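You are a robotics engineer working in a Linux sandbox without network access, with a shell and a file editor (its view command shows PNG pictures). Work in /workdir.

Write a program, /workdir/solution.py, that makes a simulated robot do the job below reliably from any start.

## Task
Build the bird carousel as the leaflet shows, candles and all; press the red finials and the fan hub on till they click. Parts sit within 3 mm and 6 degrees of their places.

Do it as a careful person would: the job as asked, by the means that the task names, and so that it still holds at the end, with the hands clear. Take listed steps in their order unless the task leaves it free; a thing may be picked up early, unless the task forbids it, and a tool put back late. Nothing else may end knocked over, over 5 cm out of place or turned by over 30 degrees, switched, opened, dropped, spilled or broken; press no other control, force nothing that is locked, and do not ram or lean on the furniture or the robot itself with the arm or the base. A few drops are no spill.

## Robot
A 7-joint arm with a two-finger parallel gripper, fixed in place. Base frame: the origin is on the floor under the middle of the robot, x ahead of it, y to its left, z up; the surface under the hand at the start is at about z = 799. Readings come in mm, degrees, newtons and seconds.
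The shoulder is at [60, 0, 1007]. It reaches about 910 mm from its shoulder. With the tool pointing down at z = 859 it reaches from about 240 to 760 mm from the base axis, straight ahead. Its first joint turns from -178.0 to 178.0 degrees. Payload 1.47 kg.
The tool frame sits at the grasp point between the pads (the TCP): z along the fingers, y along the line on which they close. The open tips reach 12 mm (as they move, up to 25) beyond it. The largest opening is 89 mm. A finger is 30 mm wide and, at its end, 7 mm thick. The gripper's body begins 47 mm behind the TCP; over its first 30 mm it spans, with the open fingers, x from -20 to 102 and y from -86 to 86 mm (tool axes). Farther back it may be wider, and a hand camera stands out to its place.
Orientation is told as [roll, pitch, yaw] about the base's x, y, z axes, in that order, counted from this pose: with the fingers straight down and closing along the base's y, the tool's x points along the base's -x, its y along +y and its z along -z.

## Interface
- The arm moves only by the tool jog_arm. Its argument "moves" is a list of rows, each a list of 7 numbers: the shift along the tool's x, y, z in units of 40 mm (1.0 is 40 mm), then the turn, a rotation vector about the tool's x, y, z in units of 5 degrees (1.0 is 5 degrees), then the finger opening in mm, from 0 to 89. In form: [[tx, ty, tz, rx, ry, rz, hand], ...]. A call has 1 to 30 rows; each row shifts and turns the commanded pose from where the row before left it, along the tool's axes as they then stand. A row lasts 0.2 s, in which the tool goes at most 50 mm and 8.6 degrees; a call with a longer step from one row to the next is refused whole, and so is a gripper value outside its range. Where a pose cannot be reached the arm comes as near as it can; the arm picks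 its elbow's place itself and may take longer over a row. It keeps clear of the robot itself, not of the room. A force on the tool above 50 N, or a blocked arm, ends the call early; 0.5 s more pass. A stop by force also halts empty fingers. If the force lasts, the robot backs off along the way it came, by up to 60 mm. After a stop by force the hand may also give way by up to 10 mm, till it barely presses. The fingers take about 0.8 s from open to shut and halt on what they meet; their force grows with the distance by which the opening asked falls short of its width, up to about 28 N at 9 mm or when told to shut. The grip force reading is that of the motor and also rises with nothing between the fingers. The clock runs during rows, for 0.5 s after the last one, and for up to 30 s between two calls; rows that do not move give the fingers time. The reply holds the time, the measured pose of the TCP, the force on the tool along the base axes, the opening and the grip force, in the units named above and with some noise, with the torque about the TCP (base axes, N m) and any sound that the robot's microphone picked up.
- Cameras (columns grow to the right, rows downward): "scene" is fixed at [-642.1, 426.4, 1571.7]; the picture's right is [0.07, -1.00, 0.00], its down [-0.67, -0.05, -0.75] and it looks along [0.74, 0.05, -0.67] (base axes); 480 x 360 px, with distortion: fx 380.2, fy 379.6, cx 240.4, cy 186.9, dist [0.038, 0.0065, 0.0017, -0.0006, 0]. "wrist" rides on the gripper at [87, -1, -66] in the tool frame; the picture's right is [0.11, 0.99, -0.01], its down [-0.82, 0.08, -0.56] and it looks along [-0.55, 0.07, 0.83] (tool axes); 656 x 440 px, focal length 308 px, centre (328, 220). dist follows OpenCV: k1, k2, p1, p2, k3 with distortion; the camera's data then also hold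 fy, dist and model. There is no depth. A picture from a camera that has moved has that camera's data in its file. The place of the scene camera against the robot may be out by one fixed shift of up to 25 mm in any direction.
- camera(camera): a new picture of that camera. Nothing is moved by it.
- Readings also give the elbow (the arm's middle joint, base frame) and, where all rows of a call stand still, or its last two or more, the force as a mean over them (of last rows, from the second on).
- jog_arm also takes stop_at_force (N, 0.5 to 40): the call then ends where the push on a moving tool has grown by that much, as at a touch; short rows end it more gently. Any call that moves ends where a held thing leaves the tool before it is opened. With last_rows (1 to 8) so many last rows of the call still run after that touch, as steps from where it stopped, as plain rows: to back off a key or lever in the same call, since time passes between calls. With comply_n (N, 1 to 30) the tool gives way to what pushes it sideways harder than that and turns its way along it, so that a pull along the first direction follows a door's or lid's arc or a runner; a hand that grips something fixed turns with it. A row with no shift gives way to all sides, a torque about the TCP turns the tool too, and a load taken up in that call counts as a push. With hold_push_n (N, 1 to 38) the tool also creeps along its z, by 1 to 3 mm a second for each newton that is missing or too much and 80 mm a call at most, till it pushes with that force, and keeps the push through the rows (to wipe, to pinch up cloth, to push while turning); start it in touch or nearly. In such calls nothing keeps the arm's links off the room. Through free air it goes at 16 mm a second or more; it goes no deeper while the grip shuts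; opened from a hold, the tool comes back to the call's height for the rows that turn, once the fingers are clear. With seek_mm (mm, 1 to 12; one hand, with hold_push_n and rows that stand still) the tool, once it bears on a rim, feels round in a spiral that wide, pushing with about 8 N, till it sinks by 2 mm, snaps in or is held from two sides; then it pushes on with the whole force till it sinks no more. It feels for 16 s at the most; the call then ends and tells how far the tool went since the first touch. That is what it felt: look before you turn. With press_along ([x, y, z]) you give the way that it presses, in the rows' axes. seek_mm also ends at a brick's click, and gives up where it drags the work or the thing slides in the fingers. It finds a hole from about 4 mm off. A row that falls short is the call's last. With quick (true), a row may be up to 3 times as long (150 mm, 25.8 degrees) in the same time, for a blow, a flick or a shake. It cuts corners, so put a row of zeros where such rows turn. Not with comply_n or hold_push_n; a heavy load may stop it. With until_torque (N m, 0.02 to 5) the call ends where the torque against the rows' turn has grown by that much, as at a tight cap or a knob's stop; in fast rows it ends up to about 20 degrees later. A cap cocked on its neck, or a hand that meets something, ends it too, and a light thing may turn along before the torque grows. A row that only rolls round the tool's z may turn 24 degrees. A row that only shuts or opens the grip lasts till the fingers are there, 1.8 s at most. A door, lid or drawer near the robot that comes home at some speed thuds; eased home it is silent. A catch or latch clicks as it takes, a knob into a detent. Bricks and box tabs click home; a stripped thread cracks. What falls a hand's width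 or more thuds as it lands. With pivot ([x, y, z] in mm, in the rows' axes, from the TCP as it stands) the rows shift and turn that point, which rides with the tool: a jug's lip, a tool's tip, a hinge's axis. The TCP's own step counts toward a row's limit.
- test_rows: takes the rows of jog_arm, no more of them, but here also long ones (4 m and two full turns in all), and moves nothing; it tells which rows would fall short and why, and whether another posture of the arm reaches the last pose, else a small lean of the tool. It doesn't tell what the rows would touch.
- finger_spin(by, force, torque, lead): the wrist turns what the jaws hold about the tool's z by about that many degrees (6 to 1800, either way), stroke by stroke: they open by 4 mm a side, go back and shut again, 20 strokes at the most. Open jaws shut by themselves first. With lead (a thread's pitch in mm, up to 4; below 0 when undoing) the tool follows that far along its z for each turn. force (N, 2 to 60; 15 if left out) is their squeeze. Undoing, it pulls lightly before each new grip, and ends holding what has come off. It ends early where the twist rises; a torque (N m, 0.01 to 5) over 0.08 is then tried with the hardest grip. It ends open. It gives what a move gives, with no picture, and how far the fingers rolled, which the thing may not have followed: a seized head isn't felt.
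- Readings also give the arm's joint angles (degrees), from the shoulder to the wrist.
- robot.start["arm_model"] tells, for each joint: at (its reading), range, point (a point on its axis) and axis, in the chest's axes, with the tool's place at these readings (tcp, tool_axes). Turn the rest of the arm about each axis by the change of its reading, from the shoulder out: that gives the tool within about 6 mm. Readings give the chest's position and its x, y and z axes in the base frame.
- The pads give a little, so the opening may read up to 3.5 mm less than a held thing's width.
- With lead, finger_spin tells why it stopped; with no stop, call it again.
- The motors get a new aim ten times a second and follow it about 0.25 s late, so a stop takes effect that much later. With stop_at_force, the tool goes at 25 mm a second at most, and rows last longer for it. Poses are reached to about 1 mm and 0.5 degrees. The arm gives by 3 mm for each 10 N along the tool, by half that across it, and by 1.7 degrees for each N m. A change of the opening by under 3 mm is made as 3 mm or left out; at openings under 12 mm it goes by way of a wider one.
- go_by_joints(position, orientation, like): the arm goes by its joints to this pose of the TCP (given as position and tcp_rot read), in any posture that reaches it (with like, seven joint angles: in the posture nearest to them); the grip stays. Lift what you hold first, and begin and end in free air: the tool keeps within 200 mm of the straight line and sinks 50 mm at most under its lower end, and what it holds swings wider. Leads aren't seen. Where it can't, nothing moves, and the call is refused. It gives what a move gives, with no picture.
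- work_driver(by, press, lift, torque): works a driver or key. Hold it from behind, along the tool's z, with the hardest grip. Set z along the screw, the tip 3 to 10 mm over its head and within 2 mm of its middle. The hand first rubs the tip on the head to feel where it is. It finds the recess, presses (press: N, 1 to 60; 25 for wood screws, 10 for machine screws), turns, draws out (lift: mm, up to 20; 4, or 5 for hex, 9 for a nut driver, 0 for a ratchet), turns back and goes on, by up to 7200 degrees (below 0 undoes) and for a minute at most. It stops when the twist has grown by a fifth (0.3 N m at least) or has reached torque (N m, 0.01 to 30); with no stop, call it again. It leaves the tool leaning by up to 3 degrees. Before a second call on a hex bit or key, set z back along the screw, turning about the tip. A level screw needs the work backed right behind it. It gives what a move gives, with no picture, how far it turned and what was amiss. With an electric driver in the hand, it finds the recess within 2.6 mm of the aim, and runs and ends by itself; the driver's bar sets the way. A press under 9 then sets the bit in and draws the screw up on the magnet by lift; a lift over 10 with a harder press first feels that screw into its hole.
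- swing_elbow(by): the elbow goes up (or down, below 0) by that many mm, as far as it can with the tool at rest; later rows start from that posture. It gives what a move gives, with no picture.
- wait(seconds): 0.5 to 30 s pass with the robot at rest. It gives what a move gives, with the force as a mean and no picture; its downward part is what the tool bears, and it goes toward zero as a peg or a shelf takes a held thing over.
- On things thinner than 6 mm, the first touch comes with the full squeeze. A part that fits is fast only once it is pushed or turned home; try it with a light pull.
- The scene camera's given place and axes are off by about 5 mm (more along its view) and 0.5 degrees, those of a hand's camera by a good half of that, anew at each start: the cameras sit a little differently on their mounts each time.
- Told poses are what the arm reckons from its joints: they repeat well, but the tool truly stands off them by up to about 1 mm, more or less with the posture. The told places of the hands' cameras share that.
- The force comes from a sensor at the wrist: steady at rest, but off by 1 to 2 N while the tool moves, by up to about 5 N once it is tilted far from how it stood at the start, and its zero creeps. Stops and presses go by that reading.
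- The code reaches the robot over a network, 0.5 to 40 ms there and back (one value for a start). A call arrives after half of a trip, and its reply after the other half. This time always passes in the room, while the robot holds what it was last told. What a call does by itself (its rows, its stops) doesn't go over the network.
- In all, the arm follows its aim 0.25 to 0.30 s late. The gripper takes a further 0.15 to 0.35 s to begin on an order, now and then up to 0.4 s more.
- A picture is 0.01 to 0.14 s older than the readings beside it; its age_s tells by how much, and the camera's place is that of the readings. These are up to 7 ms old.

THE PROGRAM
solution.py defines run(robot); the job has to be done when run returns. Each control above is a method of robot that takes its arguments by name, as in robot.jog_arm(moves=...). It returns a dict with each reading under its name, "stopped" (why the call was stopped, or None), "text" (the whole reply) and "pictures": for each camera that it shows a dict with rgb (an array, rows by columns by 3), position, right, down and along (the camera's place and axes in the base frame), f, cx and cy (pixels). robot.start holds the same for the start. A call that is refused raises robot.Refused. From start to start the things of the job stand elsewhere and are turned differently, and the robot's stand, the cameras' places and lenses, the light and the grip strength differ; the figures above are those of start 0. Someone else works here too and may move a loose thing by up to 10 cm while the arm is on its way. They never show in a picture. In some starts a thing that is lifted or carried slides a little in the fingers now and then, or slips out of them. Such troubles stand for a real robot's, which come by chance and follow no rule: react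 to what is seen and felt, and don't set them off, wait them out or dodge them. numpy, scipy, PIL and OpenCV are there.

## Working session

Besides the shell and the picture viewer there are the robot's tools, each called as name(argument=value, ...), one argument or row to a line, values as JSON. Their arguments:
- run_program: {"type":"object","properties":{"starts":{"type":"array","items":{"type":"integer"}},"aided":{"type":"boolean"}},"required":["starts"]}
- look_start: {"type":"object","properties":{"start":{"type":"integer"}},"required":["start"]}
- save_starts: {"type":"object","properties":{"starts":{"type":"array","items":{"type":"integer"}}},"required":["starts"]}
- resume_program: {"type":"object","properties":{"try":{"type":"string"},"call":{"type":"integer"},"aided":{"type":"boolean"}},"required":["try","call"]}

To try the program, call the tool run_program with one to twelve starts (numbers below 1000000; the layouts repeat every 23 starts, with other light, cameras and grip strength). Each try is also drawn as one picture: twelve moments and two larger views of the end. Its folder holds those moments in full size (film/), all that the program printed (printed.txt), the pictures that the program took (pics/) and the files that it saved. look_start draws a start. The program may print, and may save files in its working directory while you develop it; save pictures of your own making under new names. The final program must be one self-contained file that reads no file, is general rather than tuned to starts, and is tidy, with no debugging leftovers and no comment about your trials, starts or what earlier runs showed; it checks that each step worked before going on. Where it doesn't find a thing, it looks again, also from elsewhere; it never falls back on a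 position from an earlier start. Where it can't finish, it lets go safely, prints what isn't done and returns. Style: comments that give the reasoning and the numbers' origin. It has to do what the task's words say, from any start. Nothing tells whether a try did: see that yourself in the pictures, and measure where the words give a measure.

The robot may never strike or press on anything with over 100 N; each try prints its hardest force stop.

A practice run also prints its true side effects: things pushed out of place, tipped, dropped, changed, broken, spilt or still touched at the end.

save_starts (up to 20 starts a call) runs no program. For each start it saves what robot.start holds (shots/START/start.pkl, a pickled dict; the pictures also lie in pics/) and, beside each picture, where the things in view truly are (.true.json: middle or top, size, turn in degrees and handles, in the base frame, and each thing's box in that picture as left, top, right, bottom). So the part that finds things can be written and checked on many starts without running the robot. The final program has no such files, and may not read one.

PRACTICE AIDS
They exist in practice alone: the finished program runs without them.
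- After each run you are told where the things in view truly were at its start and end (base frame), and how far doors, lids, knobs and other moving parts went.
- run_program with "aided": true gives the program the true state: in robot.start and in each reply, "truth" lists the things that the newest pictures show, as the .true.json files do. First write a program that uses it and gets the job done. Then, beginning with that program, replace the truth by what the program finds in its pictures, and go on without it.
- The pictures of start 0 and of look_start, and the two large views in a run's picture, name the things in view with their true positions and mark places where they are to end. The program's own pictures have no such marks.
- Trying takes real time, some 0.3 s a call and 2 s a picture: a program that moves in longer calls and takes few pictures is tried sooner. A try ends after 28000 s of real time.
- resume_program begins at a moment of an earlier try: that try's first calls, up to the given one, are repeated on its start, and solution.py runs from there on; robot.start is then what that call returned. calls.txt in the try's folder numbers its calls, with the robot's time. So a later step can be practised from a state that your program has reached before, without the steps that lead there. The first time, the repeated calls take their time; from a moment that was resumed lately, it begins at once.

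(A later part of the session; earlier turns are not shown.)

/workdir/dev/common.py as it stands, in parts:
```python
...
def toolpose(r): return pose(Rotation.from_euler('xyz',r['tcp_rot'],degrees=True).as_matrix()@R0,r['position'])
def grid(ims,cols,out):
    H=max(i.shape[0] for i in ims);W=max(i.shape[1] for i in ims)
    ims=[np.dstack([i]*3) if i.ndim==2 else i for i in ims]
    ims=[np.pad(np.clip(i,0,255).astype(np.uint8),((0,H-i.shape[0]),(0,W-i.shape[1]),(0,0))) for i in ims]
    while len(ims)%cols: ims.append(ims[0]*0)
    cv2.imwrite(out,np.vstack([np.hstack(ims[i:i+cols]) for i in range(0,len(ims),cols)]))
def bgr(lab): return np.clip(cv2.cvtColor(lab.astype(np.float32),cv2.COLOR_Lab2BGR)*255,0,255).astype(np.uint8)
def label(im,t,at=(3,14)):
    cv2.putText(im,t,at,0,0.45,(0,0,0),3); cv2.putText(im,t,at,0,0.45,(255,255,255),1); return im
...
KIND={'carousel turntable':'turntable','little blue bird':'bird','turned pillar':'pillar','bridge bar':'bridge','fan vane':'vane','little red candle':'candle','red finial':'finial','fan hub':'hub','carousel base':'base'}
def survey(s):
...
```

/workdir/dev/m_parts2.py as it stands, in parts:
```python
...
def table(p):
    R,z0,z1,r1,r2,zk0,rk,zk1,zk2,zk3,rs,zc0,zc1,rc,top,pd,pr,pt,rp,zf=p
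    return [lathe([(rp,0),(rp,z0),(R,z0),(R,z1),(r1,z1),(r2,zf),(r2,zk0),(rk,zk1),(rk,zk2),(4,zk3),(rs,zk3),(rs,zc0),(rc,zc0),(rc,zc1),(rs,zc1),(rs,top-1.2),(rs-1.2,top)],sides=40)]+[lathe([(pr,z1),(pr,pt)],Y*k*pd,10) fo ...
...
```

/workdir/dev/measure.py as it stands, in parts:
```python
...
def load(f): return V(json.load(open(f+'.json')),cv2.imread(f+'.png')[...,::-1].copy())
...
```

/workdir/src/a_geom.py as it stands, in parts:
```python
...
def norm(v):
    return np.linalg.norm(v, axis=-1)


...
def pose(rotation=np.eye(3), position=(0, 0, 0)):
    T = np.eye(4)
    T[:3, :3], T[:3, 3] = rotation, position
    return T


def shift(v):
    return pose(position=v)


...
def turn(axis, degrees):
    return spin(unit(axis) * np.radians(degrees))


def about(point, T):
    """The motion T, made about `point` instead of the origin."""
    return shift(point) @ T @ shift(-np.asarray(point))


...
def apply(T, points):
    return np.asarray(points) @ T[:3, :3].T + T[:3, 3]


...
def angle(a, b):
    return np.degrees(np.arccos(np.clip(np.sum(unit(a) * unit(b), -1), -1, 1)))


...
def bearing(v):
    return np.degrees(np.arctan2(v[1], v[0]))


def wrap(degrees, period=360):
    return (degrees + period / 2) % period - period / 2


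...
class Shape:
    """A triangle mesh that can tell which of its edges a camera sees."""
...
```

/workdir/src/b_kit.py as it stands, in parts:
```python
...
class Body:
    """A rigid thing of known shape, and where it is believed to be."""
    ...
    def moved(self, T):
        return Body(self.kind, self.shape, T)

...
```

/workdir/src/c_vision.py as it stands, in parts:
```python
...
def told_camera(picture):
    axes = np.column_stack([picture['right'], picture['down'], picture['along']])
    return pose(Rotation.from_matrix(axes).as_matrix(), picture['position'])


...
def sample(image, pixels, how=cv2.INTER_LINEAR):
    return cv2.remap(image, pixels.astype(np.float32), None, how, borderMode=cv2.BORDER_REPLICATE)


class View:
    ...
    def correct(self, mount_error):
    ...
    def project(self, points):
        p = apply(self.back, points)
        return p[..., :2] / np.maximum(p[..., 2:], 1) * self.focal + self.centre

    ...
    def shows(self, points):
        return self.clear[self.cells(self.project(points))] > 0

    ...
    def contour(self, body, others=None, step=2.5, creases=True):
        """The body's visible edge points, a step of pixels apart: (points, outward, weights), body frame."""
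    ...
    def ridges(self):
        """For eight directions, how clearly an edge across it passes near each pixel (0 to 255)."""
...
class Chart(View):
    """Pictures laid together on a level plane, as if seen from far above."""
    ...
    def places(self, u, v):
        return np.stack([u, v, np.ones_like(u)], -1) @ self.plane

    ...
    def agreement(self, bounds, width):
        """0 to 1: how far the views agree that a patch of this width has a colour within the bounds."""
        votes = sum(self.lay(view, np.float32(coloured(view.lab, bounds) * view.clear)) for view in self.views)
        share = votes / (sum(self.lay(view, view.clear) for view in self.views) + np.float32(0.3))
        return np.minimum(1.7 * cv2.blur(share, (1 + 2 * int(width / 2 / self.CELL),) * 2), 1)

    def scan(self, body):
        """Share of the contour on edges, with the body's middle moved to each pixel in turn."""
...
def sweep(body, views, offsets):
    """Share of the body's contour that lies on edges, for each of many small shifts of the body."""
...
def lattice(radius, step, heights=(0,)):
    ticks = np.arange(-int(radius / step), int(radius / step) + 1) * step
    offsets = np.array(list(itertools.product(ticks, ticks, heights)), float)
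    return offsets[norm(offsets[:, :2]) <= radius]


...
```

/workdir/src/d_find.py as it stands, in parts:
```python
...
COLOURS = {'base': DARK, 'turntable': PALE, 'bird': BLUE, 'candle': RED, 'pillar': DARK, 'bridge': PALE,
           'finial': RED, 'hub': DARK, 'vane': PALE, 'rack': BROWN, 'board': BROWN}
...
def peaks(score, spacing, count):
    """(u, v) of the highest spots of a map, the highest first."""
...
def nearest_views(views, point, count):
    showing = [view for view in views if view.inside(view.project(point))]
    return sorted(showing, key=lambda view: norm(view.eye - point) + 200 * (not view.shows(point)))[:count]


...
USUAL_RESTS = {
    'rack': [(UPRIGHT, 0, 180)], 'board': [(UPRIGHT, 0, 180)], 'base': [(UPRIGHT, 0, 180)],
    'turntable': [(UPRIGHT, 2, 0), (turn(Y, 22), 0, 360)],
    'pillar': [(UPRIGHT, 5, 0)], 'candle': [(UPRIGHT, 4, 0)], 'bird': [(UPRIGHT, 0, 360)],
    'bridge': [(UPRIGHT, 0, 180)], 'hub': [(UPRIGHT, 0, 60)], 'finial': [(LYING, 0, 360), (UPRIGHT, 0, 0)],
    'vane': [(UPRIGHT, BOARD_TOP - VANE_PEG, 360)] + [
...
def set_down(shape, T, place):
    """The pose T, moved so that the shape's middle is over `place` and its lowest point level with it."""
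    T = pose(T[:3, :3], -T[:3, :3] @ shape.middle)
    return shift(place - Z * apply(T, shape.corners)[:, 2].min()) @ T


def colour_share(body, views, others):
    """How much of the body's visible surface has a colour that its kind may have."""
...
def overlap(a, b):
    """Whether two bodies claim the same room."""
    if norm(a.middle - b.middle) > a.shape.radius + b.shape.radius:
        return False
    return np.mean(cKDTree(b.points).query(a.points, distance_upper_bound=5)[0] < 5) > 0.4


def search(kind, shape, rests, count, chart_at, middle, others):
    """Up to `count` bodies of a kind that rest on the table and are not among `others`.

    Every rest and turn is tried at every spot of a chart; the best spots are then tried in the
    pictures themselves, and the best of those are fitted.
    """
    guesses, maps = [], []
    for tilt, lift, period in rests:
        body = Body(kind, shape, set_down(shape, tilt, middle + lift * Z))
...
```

View /workdir/tmp/m.png

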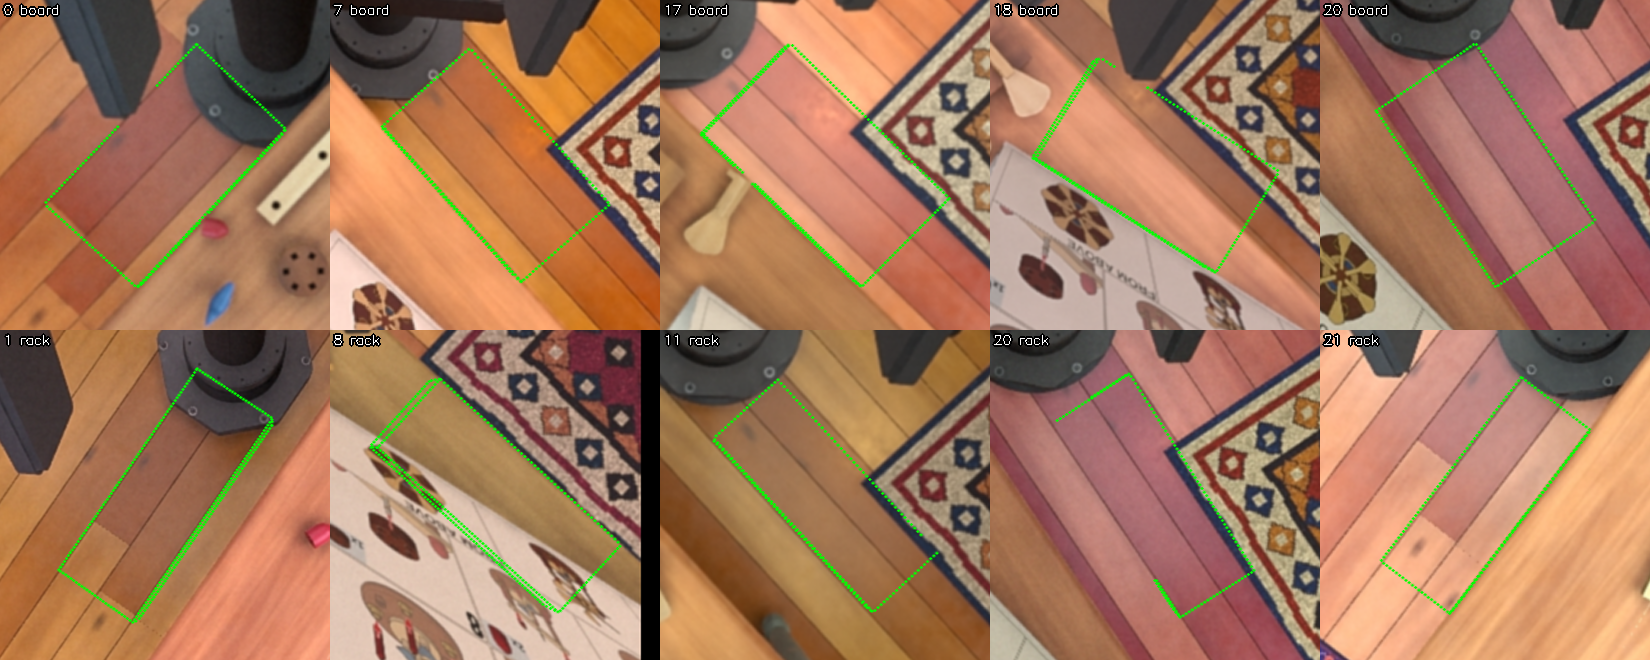

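```bash
cd /workdir && python3 - <<'E'
p='/workdir/src/d_find.py'; s=open(p).read()
a=s.index("def search(")
s=s[:a]+'''class Atlas:
    """Charts of a round patch of the table at any height, made as they are needed."""

    def __init__(self, views, middle, radius):
        self.views, self.middle, self.radius, self.charts = views, middle, radius, {}

    def at(self, z):
        level = 6 * round((z - self.middle[2]) / 6)
        if level not in self.charts:
            self.charts[level] = Chart(self.views, self.middle + level * Z, self.radius + 130)
        return self.charts[level]


def search(kind, shape, rests, count, atlas, others):
    """Up to `count` bodies of a kind that rest on the atlas's patch and are not among `others`.

    Every rest and turn is tried at every spot of a chart; the best spots are then tried in the
    pictures themselves, and the best of those are fitted.
    """
    middle, flat = atlas.middle, atlas.at(atlas.middle[2])
    patch = norm(flat.places(*np.indices(flat.size)) - middle) < atlas.radius
    guesses, maps = [], []
    for tilt, lift, period in rests:
        body = Body(kind, shape, set_down(shape, tilt, middle + lift * Z))
        chart = atlas.at(np.median(apply(body.pose, flat.contour(body, creases=False)[0])[:, 2]))
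        width = min(shape.high[:2] - shape.low[:2]) / 3
        colour = chart.agreement(COLOURS[kind], width) * patch
        if shape.high[2] * tilt[2, 2] > 8 * width:      # a rod on end shows little from above
            colour *= atlas.at(body.middle[2]).agreement(COLOURS[kind], width)
        for yaw in np.linspace(0, period, 1 + int(np.radians(period) * max(shape.radius, 25) / 7), endpoint=False):
            guesses.append(body.moved(about(middle, turn(Z, yaw)) @ body.pose))
            maps.append(np.uint8(chart.scan(guesses[-1]) * colour * 255))
    maps, spots, offsets = np.array(maps), [], lattice(5, 1.6)
    for u, v in peaks(maps.max(0) / 255, 4 + int(min(shape.radius, 30) / 5), 12 + 3 * count):
        place = flat.places(u, v)
        views, trials = nearest_views(atlas.views, place, 4), []
        for k in np.argsort(255 - maps[:, v, u])[:3 * len(rests)]:
            body = guesses[k].moved(shift(place - middle) @ guesses[k].pose)
            scores = sweep(body, views, offsets)
            trials.append((scores.max(), body.moved(shift(offsets[scores.argmax()]) @ body.pose)))
            if trials[0][0] < 0.35:
                break
        spots.append((sorted(trials, key=lambda trial: -trial[0])[:len(rests)], views))
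    fitted, found = [], []
    for trials, views in sorted(spots, key=lambda spot: -spot[0][0][0])[:2 * count + 3]:
        for _, body in trials:
            lean = 10 if kind == 'vane' else 1          # a vane may lean on its board
            T, match = fit(body, views, others, (5, 5, lean, lean, lean, 15), reaches=(4, 3, 2, 1.5, 1))
            fitted.append((match * np.sqrt(colour_share(body.moved(T), views, others)), body.moved(T)))
    for score, body in sorted(fitted, key=lambda pair: -pair[0]):
        if not any(overlap(body, other) for other in others + found):
            body.score = score
            found.append(body)
    return found


def find_table_edge(views, inland, outside):
    """A frame on the table's edge between two places, with its x pointing onto the table."""
    best = (0, None)
    distances, along = np.arange(90, norm(inland - outside), 2.0), np.arange(-450, 451, 20)
    for yaw in bearing(inland - outside) + np.arange(-30, 30.1, 0.5):
        T = shift(inland) @ turn(Z, yaw)
        lines = apply(T, along[:, None] * Y - distances[:, None, None] * X)
        hits, count = 0, 20
        for view in views:
            cells = view.cells(view.project(lines))
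            direction = round(bearing(view.back[:3, :3] @ T[:3, 0]) / 22.5) % 8
            hits += np.sum(view.ridges[direction][cells] * view.clear[cells], 1)
            count += view.clear[cells].sum(1)
        if max(hits / count) > best[0]:
            best = max(hits / count), T @ shift(-distances[np.argmax(hits / count)] * X)
    return best[1]


def bare_table(view, colour):
    """Which pixels show bare table: wide, smooth regions of the table's colour, in light or in shade."""
    lab = cv2.GaussianBlur(view.lab, (0, 0), 1.2)
    shade = (lab[..., 0] + 16) / (colour[0] + 16)
    tint = (lab[..., 1] + 1j * lab[..., 2]) / (colour[1] + 1j * colour[2]) / shade
    alike = (abs(np.angle(tint, deg=True)) < 12) & (abs(abs(tint) - 1) < 0.35) & (shade > 0.55)
    slope = np.hypot(*(norm(cv2.Sobel(lab, -1, k, 1 - k, scale=1 / 8)) for k in (1, 0)))
    smooth = cv2.erode(np.uint8(alike & (slope < 1.5)), np.ones((3, 3)))
    _, regions, stats, _ = cv2.connectedComponentsWithStats(smooth, connectivity=4)
    return (smooth > 0) & (stats[regions, cv2.CC_STAT_AREA] > 2500)


def find_clutter(views, edge, known):
    """Points round whatever else stands on the table: the room that no sight of bare table passes through."""
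    cell, top = 5, 280
    ground = apply(edge, np.arange(15, 750, cell)[:, None, None] * X + np.arange(-750, 750, cell)[:, None] * Y)
    colour = np.median(np.vstack([view.lab[view.cells(view.project(ground))][view.shows(ground)] for view in views]), 0)
    votes = []
    for view in views:
        # Pixels on or beside known things and beyond the table's edge tell nothing.
        telling = view.clear.copy()
        for body in known:
            corners = view.project(apply(body.pose, body.shape.corners))
            cv2.fillConvexPoly(telling, cv2.convexHull(corners.astype(np.int32)), 0)
        floor = view.project(apply(edge, [(8, -2000, 0), (8, 2000, 0), (-2000, 0, 0)]))
        cv2.fillConvexPoly(telling, floor.astype(np.int32), 0)
        # One sight of table outweighs three sights of something else.
        votes.append(np.where(bare_table(view, colour) * view.clear, -3.2, cv2.erode(telling, np.ones((15, 15))))
                     - 0.6 * (view.clear > telling))
    height, standing = np.zeros(ground.shape[:2]), np.ones(ground.shape[:2], bool)
    for z in range(cell, top, cell):
        total = sum(vote[view.cells(view.project(ground[standing] + z * Z))] for view, vote in zip(views, votes))
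        standing[standing] = total >= (0 if z > cell else 0.5)
        height[standing] = z
    return ground, cv2.morphologyEx(height, cv2.MORPH_OPEN, np.ones((2, 2))), votes
'''
open(p,'w').write(s)
E
cat > dev/t_find.py <<'E'
exec(open('/workdir/dev/common.py').read())
cv2.setNumThreads(1)
B=pickle.load(open('tmp/bases.pkl','rb'))
N={'turntable':1,'candle':4,'bird':2,'bridge':1,'hub':1,'finial':2,'vane':6,'pillar':2,'rack':1,'board':1}
for s in map(int,sys.argv[1:]):
    views,th=survey(s); T,sc,err=B[s]
    dz=[t for t in th if t['name']=='bridge bar'][0]['foot_top_z'][0]-T[2,3]; T=shift(dz*Z)@T; err=err@shift(-dz*Z)
    for v in views: v.correct(err)
    mid=np.array([330,290,T[2,3]]); A=Atlas(views,mid,500)
    others=[Body('base',Shape(SOLIDS['base'],sc),T)]
    t0=time.time(); line=''
    for k,n in N.items():
        a=A
        if k in('pillar','rack','board'):
            m=np.mean([b.pose[:3,3] for b in others if b.kind==('vane' if k=='board' else 'candle') and b.pose[2,2]>.99],0); m[2]=mid[2]; a=Atlas(views,m,110)
        c=search(k,Shape(SOLIDS[k],sc),USUAL_RESTS[k],n,a,others)
        tr=[t for t in th if KIND[t['name']]==k]; bad=''
        for t in tr:
            b=min(c[:n],key=lambda b:norm(b.middle[:2]-t['centre'][:2])); d=norm(b.middle[:2]-t['centre'][:2]); tl=angle(b.pose[:3,2],Z)
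            dy=wrap(bearing(b.pose[:3,0])-t['yaw']) if k in('vane','bird') else 0
            if d>8 or abs(tl-t['tilt'])>10 or abs(dy)>12: bad+=' [BAD d%.0f tilt %.0f/%d yaw %.0f]'%(d,tl,t['tilt'],dy)
        line+=' %s %s%s'%(k[:3],'/'.join('%.0f'%(100*x.score) for x in c[n-1:n+1]),bad)
        others+=c[:n]
    print(s,'%.0fs'%(time.time()-t0),line,flush=True)
    pickle.dump((sc,err,[(b.kind,b.pose) for b in others]),open(f'tmp/found{s}.pkl','wb'))
E
(python3 dev/t_find.py $(seq 0 11) > tmp/a.txt & python3 dev/t_find.py $(seq 12 22) > tmp/b.txt; wait); cat tmp/a.txt tmp/b.txt
cat > dev/t_clutter.py <<'E'
exec(open('/workdir/dev/common.py').read())
ims=[]
for s in map(int,sys.argv[1:]):
    views,th=survey(s); sc,err,L=pickle.load(open(f'tmp/found{s}.pkl','rb'))
    for v in views: v.correct(err)
    O=[Body(a,Shape(SOLIDS[a],sc),T) for a,T in L]; z=O[0].pose[2,3]
    t0=time.time(); E=find_table_edge(views,O[0].pose[:3,3],np.array([60,0,z])); t1=time.time()
    g,h,votes=find_clutter(views,E,O); print(s,bearing(E[:3,0]).round(1),'%.1f %.1f'%(t1-t0,time.time()-t1),end=' | ')
    ch=Chart(views,apply(E,[350,0,5]),800); im=bgr(sample(ch.lab,ch.project(g-E[:3,0]*0)))
    c=cv2.applyColorMap(np.uint8(np.sqrt(h/280)*255),cv2.COLORMAP_JET); im2=im.copy(); im2[h>0]=(c*.7+im*.3)[h>0]
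    ims.append(label(cv2.resize(np.ascontiguousarray(im2[::-1,::-1]),None,fx=1.6,fy=1.6),str(s)))
grid(ims,4,'tmp/m.png')
E
python3 dev/t_clutter.py $(seq 0 22)
```

```text
0 17s  tur 72 can 50/23 bir 73/11 bri 76/33 hub 77/13 fin 67/11 van 71/29 pil 60/20 rac 36/20 boa 46/19
1 16s  tur 71 can 48/25 bir 63/16 bri 70 hub 73/24 fin 61/25 van 60/28 pil 60/21 rac 58/15 boa 59
2 17s  tur 63 can 50/18 bir 53/10 bri 79 hub 63/23 fin 54/5 van 69/36 pil 57/17 rac 59 boa 74
3 19s  tur 72 can 56/28 bir 72/13 bri 82 hub 89/28 fin 61/5 van 73/34 pil 67/24 rac 81 boa 86
4 16s  tur 68 can 54/17 bir 65/4 bri 79/33 hub 86/16 fin 70/19 van 68/29 pil 60/17 rac 70 boa 71
5 17s  tur 75 can 42/32 bir 73/19 bri 80 hub 76/19 fin 82/21 van 72/31 [BAD d1 tilt 10/168 yaw -0] pil 61/11 rac 69/27 boa 72
6 16s  tur 84 can 56/34 bir 74/11 bri 82/30 hub 85/20 fin 77/34 van 76/32 pil 61/27 rac 66/24 boa 73
7 16s  tur 76/26 can 51/37 bir 70/20 bri 80/25 hub 86/25 fin 76/25 van 77/37 pil 64/30 rac 30 boa 67
8 18s  tur 69 can 53/10 bir 71 bri 74/30 hub 84/19 fin 78/11 van 71/30 pil 60/17 rac 59 boa 78
9 17s  tur 74 can 48 bir 66/12 bri 71/22 hub 80/16 fin 44/12 van 63/29 pil 53/18 rac 61/15 boa 60
10 18s  tur 71 can 54/32 bir 67/12 bri 83/24 hub 68/18 fin 67/23 van 66/31 pil 65/23 rac 57/21 boa 72
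11 17s  tur 77 can 50/21 bir 62/6 bri 83 hub 90/21 fin 81/14 van 76/35 pil 66/18 rac 64 boa 58/23
12 17s  tur 71 can 52/25 bir 68/14 bri 87/29 hub 84/25 fin 49/24 van 74/35 [BAD d1 tilt 11/168 yaw -1] pil 60/26 rac 74 boa 84
13 17s  tur 72 can 55/37 bir 72/5 bri 82/24 hub 90/25 fin 75/21 van 79/37 pil 69/24 rac 67 boa 75
14 17s  tur 69 can 49/26 bir 72/14 bri 78/41 hub 78/21 fin 65/27 van 67/31 pil 53/20 rac 58 boa 59/13
15 17s  tur 74 can 56/28 bir 66/14 bri 89 hub 87/28 fin 78/29 van 75/27 pil 66/20 rac 74 boa 82
16 18s  tur 72 can 52/28 bir 71 bri 40/27 [BAD d67 tilt 0/0 yaw 0] hub 83/18 fin 71/9 van 69/27 pil 61/12 rac 57 boa 70
17 16s  tur 72 can 53/19 bir 69/18 bri 82/31 hub 81/15 fin 76/17 van 74/29 pil 54/20 rac 50 boa 55/20
18 17s  tur 74 can 57/30 bir 73/12 bri 82/28 hub 91/23 fin 79/16 van 70/33 pil 62/13 rac 65/14 boa 56/19
19 17s  tur 75 can 57/25 bir 73 bri 86/30 hub 81/30 fin 80/30 van 67/37 pil 75/14 rac 63/23 boa 68
20 17s  tur 76 can 54/37 bir 69/14 bri 86/34 hub 71/29 fin 31/29 van 68/34 pil 61/19 rac 57 boa 63
21 17s  tur 72 can 57/29 bir 73/11 bri 78/24 hub 91 fin 83/20 van 74/40 pil 65/30 rac 65 boa 47/21
22 15s  tur 70 can 50/32 bir 65/10 bri 82 hub 89/19 fin 72/19 van 77/35 pil 65/20 rac 55/31 boa 39
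0 46.6 0.7 0.7 | 1 45.0 0.8 0.5 | 2 40.2 0.9 0.5 | 3 47.8 0.8 0.6 | 4 51.0 0.8 0.6 | 5 48.4 1.1 0.7 | 6 50.2 0.6 0.6 | 7 47.1 0.8 0.6 | 8 42.3 0.7 0.5 | 9 41.5 1.0 0.4 | 10 44.8 0.9 0.5 | 11 48.0 0.8 0.6 | 12 48.8 0.7 0.7 | 13 41.5 0.7 0.7 | 14 39.4 1.0 0.5 | 15 44.6 0.7 0.5 | 16 39.9 0.7 0.5 | 17 50.6 0.6 0.5 | 18 40.6 0.8 0.6 | 19 46.4 0.7 0.6 | 20 39.2 0.7 0.6 | 21 47.5 0.8 0.7 | 22 42.6 0.7 0.6 | 
```

View /workdir/tmp/m.png

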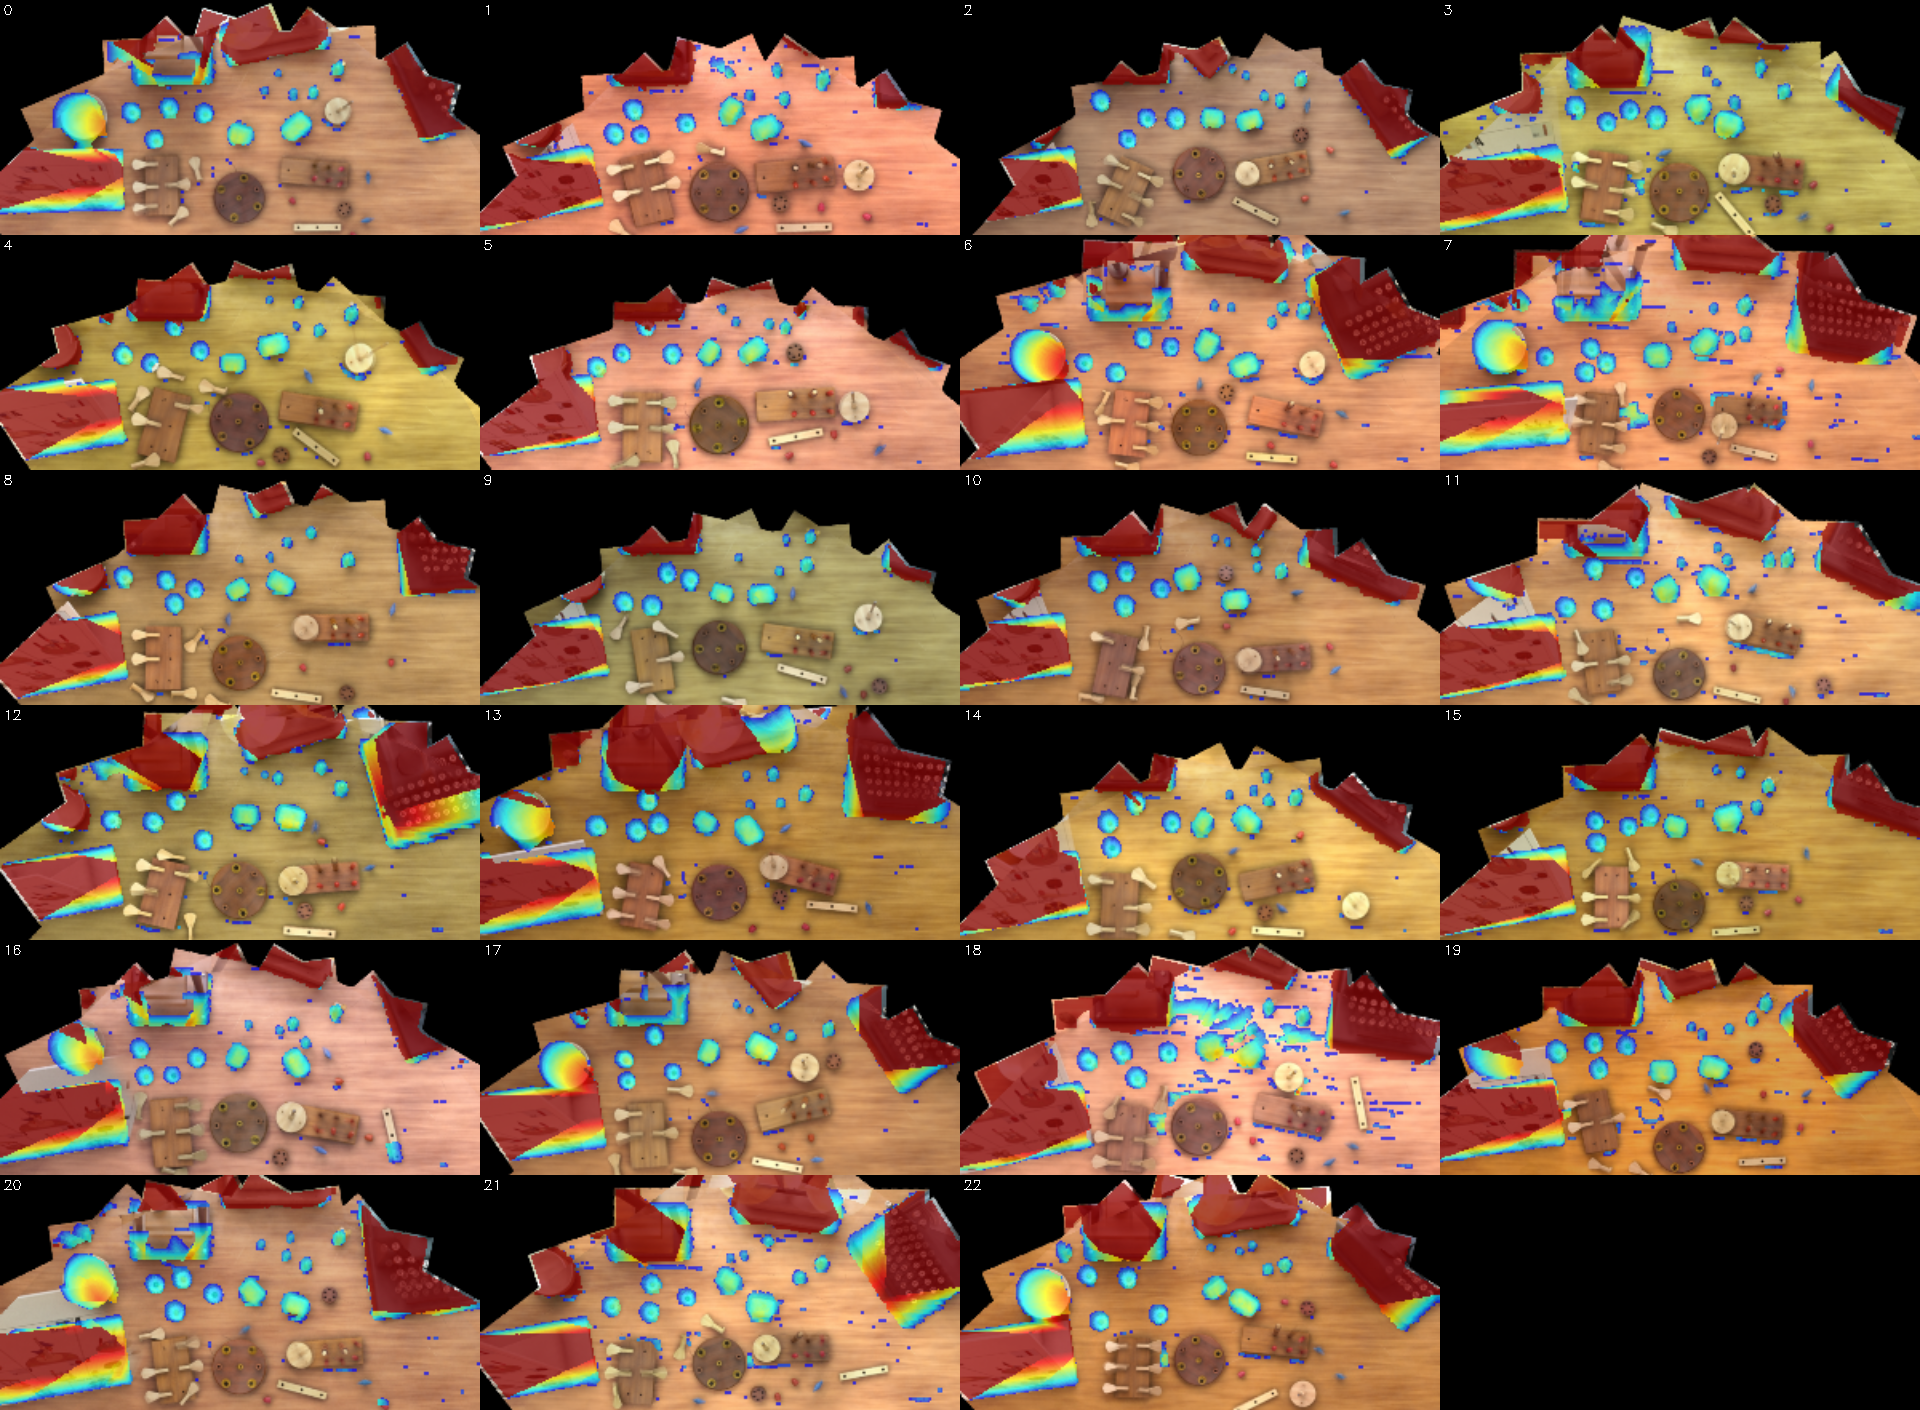

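```bash
cd /workdir
python3 - <<'E'
exec(open('/workdir/dev/common.py').read())
for f in ('runs/009_start4/survey.pkl','runs/006_start1/survey.pkl','runs/007_start0/cal.pkl'):
    print(f)
    for l in pickle.load(open(f,'rb'))[:12]: print(np.array(l['read']['joint angles']),l['read']['elbow'],l['read']['time'])
print(l['read']['text']); print({k:v for k,v in l['pic'].items() if k!='rgb'})
M=[]
for s in range(23):
    d=pickle.load(open(f'shots/{s}/start.pkl','rb')); m=inv(toolpose(d))@told_camera(d['pictures']['wrist']); M.append([*m[:3,3],*d['position'],*d['tcp_rot'],d['joint angles'][0]])
print(np.min(M,0),np.max(M,0))
E
ls runs/009_start4/film
```

```text
runs/009_start4/survey.pkl
[ -4.8 -47.4  -0.6 145.7   4.8  50.8  -4.7] [-119.1, 14.1, 1243.9] 4.6
[ 11.8 -47.7   5.5 145.6  12.6  51.4 -10.7] [-118.9, -31.9, 1243.2] 6.2
[ 27.4 -48.7  12.  145.2  21.   53.4 -18. ] [-109.9, -76.0, 1239.0] 7.9
[ 43.2 -49.8  18.  143.9  28.4  56.9 -23.3] [-91.0, -119.1, 1234.0] 9.5
[ 59.3 -52.5  23.4 143.4  35.6  60.3 -29.7] [-62.0, -163.9, 1224.1] 11.1
[ 39.5  -8.8  42.6 114.2  16.3  41.9 -13. ] [32.0, 22.9, 1302.1] 13.0
[ 30.4  -7.4  33.7 114.   13.   41.8 -10.7] [49.9, 28.0, 1303.2] 15.0
[ 21.3  -6.9  24.4 114.3  11.   41.3  -9.1] [64.0, 25.0, 1304.1] 16.8
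[ 12.1  -6.5  14.9 114.2   9.2  41.2  -8. ] [74.0, 17.0, 1304.1] 18.8
[  3.   -6.2   5.7 114.2   7.   41.1  -6.6] [80.0, 5.9, 1303.9] 20.8
[ -6.1  -6.1  -4.  114.2   6.2  41.   -6.2] [80.1, -6.0, 1303.9] 22.8
runs/006_start1/survey.pkl
[  2.6 -57.5   0.3 150.7  -7.4  55.1   8.7] [-159.1, -8.9, 1209.0] 5.3
[ 19.3 -58.    5.7 150.8   1.   54.5   1.7] [-150.0, -67.9, 1206.9] 6.7
[ 36.1 -59.2  11.2 150.9   8.9  55.1  -4.7] [-127.9, -125.0, 1201.1] 8.1
[ 53.3 -60.5  15.5 150.2  17.2  56.9 -12. ] [-88.9, -176.2, 1195.0] 9.6
[ 69.9 -62.7  20.6 149.8  25.1  59.2 -18.3] [-38.9, -217.1, 1184.9] 11.1
[ 47.7 -18.5  38.7 122.6  12.9  40.   -6. ] [-0.9, -18.0, 1298.0] 12.7
[ 36.2 -17.7  31.3 123.6   7.5  39.2  -1.9] [7.1, -5.1, 1299.9] 14.3
[ 25.1 -16.1  23.5 123.6   2.8  38.7   1.6] [19.8, 4.1, 1302.1] 15.9
[ 14.7 -15.   14.8 123.4  -1.   38.7   3.9] [30.2, 6.1, 1302.9] 17.5
[  4.  -14.6   6.4 123.2  -5.3  39.1   7.2] [35.8, 3.9, 1303.8] 19.1
[ -6.7 -14.6  -2.  123.3  -9.9  39.3  10.5] [36.9, 1.2, 1304.1] 20.7
runs/007_start0/cal.pkl
[ 51.4 -20.9   1.3 146.2  -2.7  57.8 156.2] [23.9, -43.1, 1299.2] 8.6
[ 61.  -19.7 -13.2 149.3   2.3  48.8  99.3] [46.1, -50.1, 1299.8] 11.5
[ 66.  -22.6  -6.5 154.5 -14.1  43.6  71.8] [38.9, -61.0, 1298.1] 14.5
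[ 77.2 -13.2 -21.1 141.3  -4.9  56.8  12. ] [74.0, -23.0, 1303.0] 17.5
[ 64.2 -50.2 -14.9 178.1 -24.2  23.9  23.4] [-12.2, -179.0, 1234.0] 20.1
[ 77.5 -19.5 -19.8 132.2  -7.3  62.4  13.7] [66.1, -54.1, 1300.2] 22.6
[ 85.1 -31.2 -35.9 156.6 -14.5  45.4 -35.3] [81.1, -118.1, 1280.0] 25.6
[ 95.1 -27.8 -34.2 151.4 -26.1  55.3 -68. ] [98.0, -95.0, 1286.1] 28.6
[ 105.7  -35.   -49.   146.4  -26.6   64.6 -121.7] [136.2, -123.9, 1266.9] 31.6
[ 94.7 -34.6 -53.8 146.   -4.3  60.  -88.3] [114.0, -137.1, 1266.1] 34.8
[ 16.1 -26.5  51.  143.5  -4.1  57.4 107.6] [-48.1, 11.1, 1283.9] 41.0
[ 21.   16.   32.7 123.2 -12.7  44.2   7.8] [165.1, 71.1, 1276.0] 65.0
time: 65.0
position: [354.0, 385.1, 834.7]
tcp_rot: [0.3, -0.3, -125.9]
ft_force: [0.0, -0.1, -0.3]
mean force: [0.18, -0.19, -0.32]
torque: [0.01, 0.01, 0.01]
finger_gap: 88.8
finger_force: 0.0
joint angles: [21.0, 16.0, 32.7, 123.2, -12.7, 44.2, 7.8]
elbow: [165.1, 71.1, 1276.0]
joints allow a turn about the tool's z of: [170.0, -210.0]
chest position: [0.0, -0.1, 1006.9]
chest axes: [[1.0, 0.0, 0.0], [0.0, 1.0, 0.0], [0.0, 0.0, 1.0]]
{'position': array([405.6, 455.3, 900.8]), 'right': array([ 0.87, -0.5 ,  0.01]), 'down': array([-0.41, -0.71,  0.56]), 'along': array([-0.27, -0.49, -0.83]), 'f': 308.5, 'cx': 328.0, 'cy': 220.0, 'age_s': 0.028}
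[  82.4   -4.5  -70.3   61.8 -101.4 1037.9   -0.2   -0.1   -0.2 -110.1] [  92.22    6.8   -63.7   477.2   490.2  1148.3     0.1     0.2     0.4    92.1 ]
00_0s.png
01_0s.png
02_6s.png
03_6s.png
04_6s.png
05_13s.png
06_13s.png
07_19s.png
08_19s.png
09_19s.png
10_23s.png
11_23s.png
```

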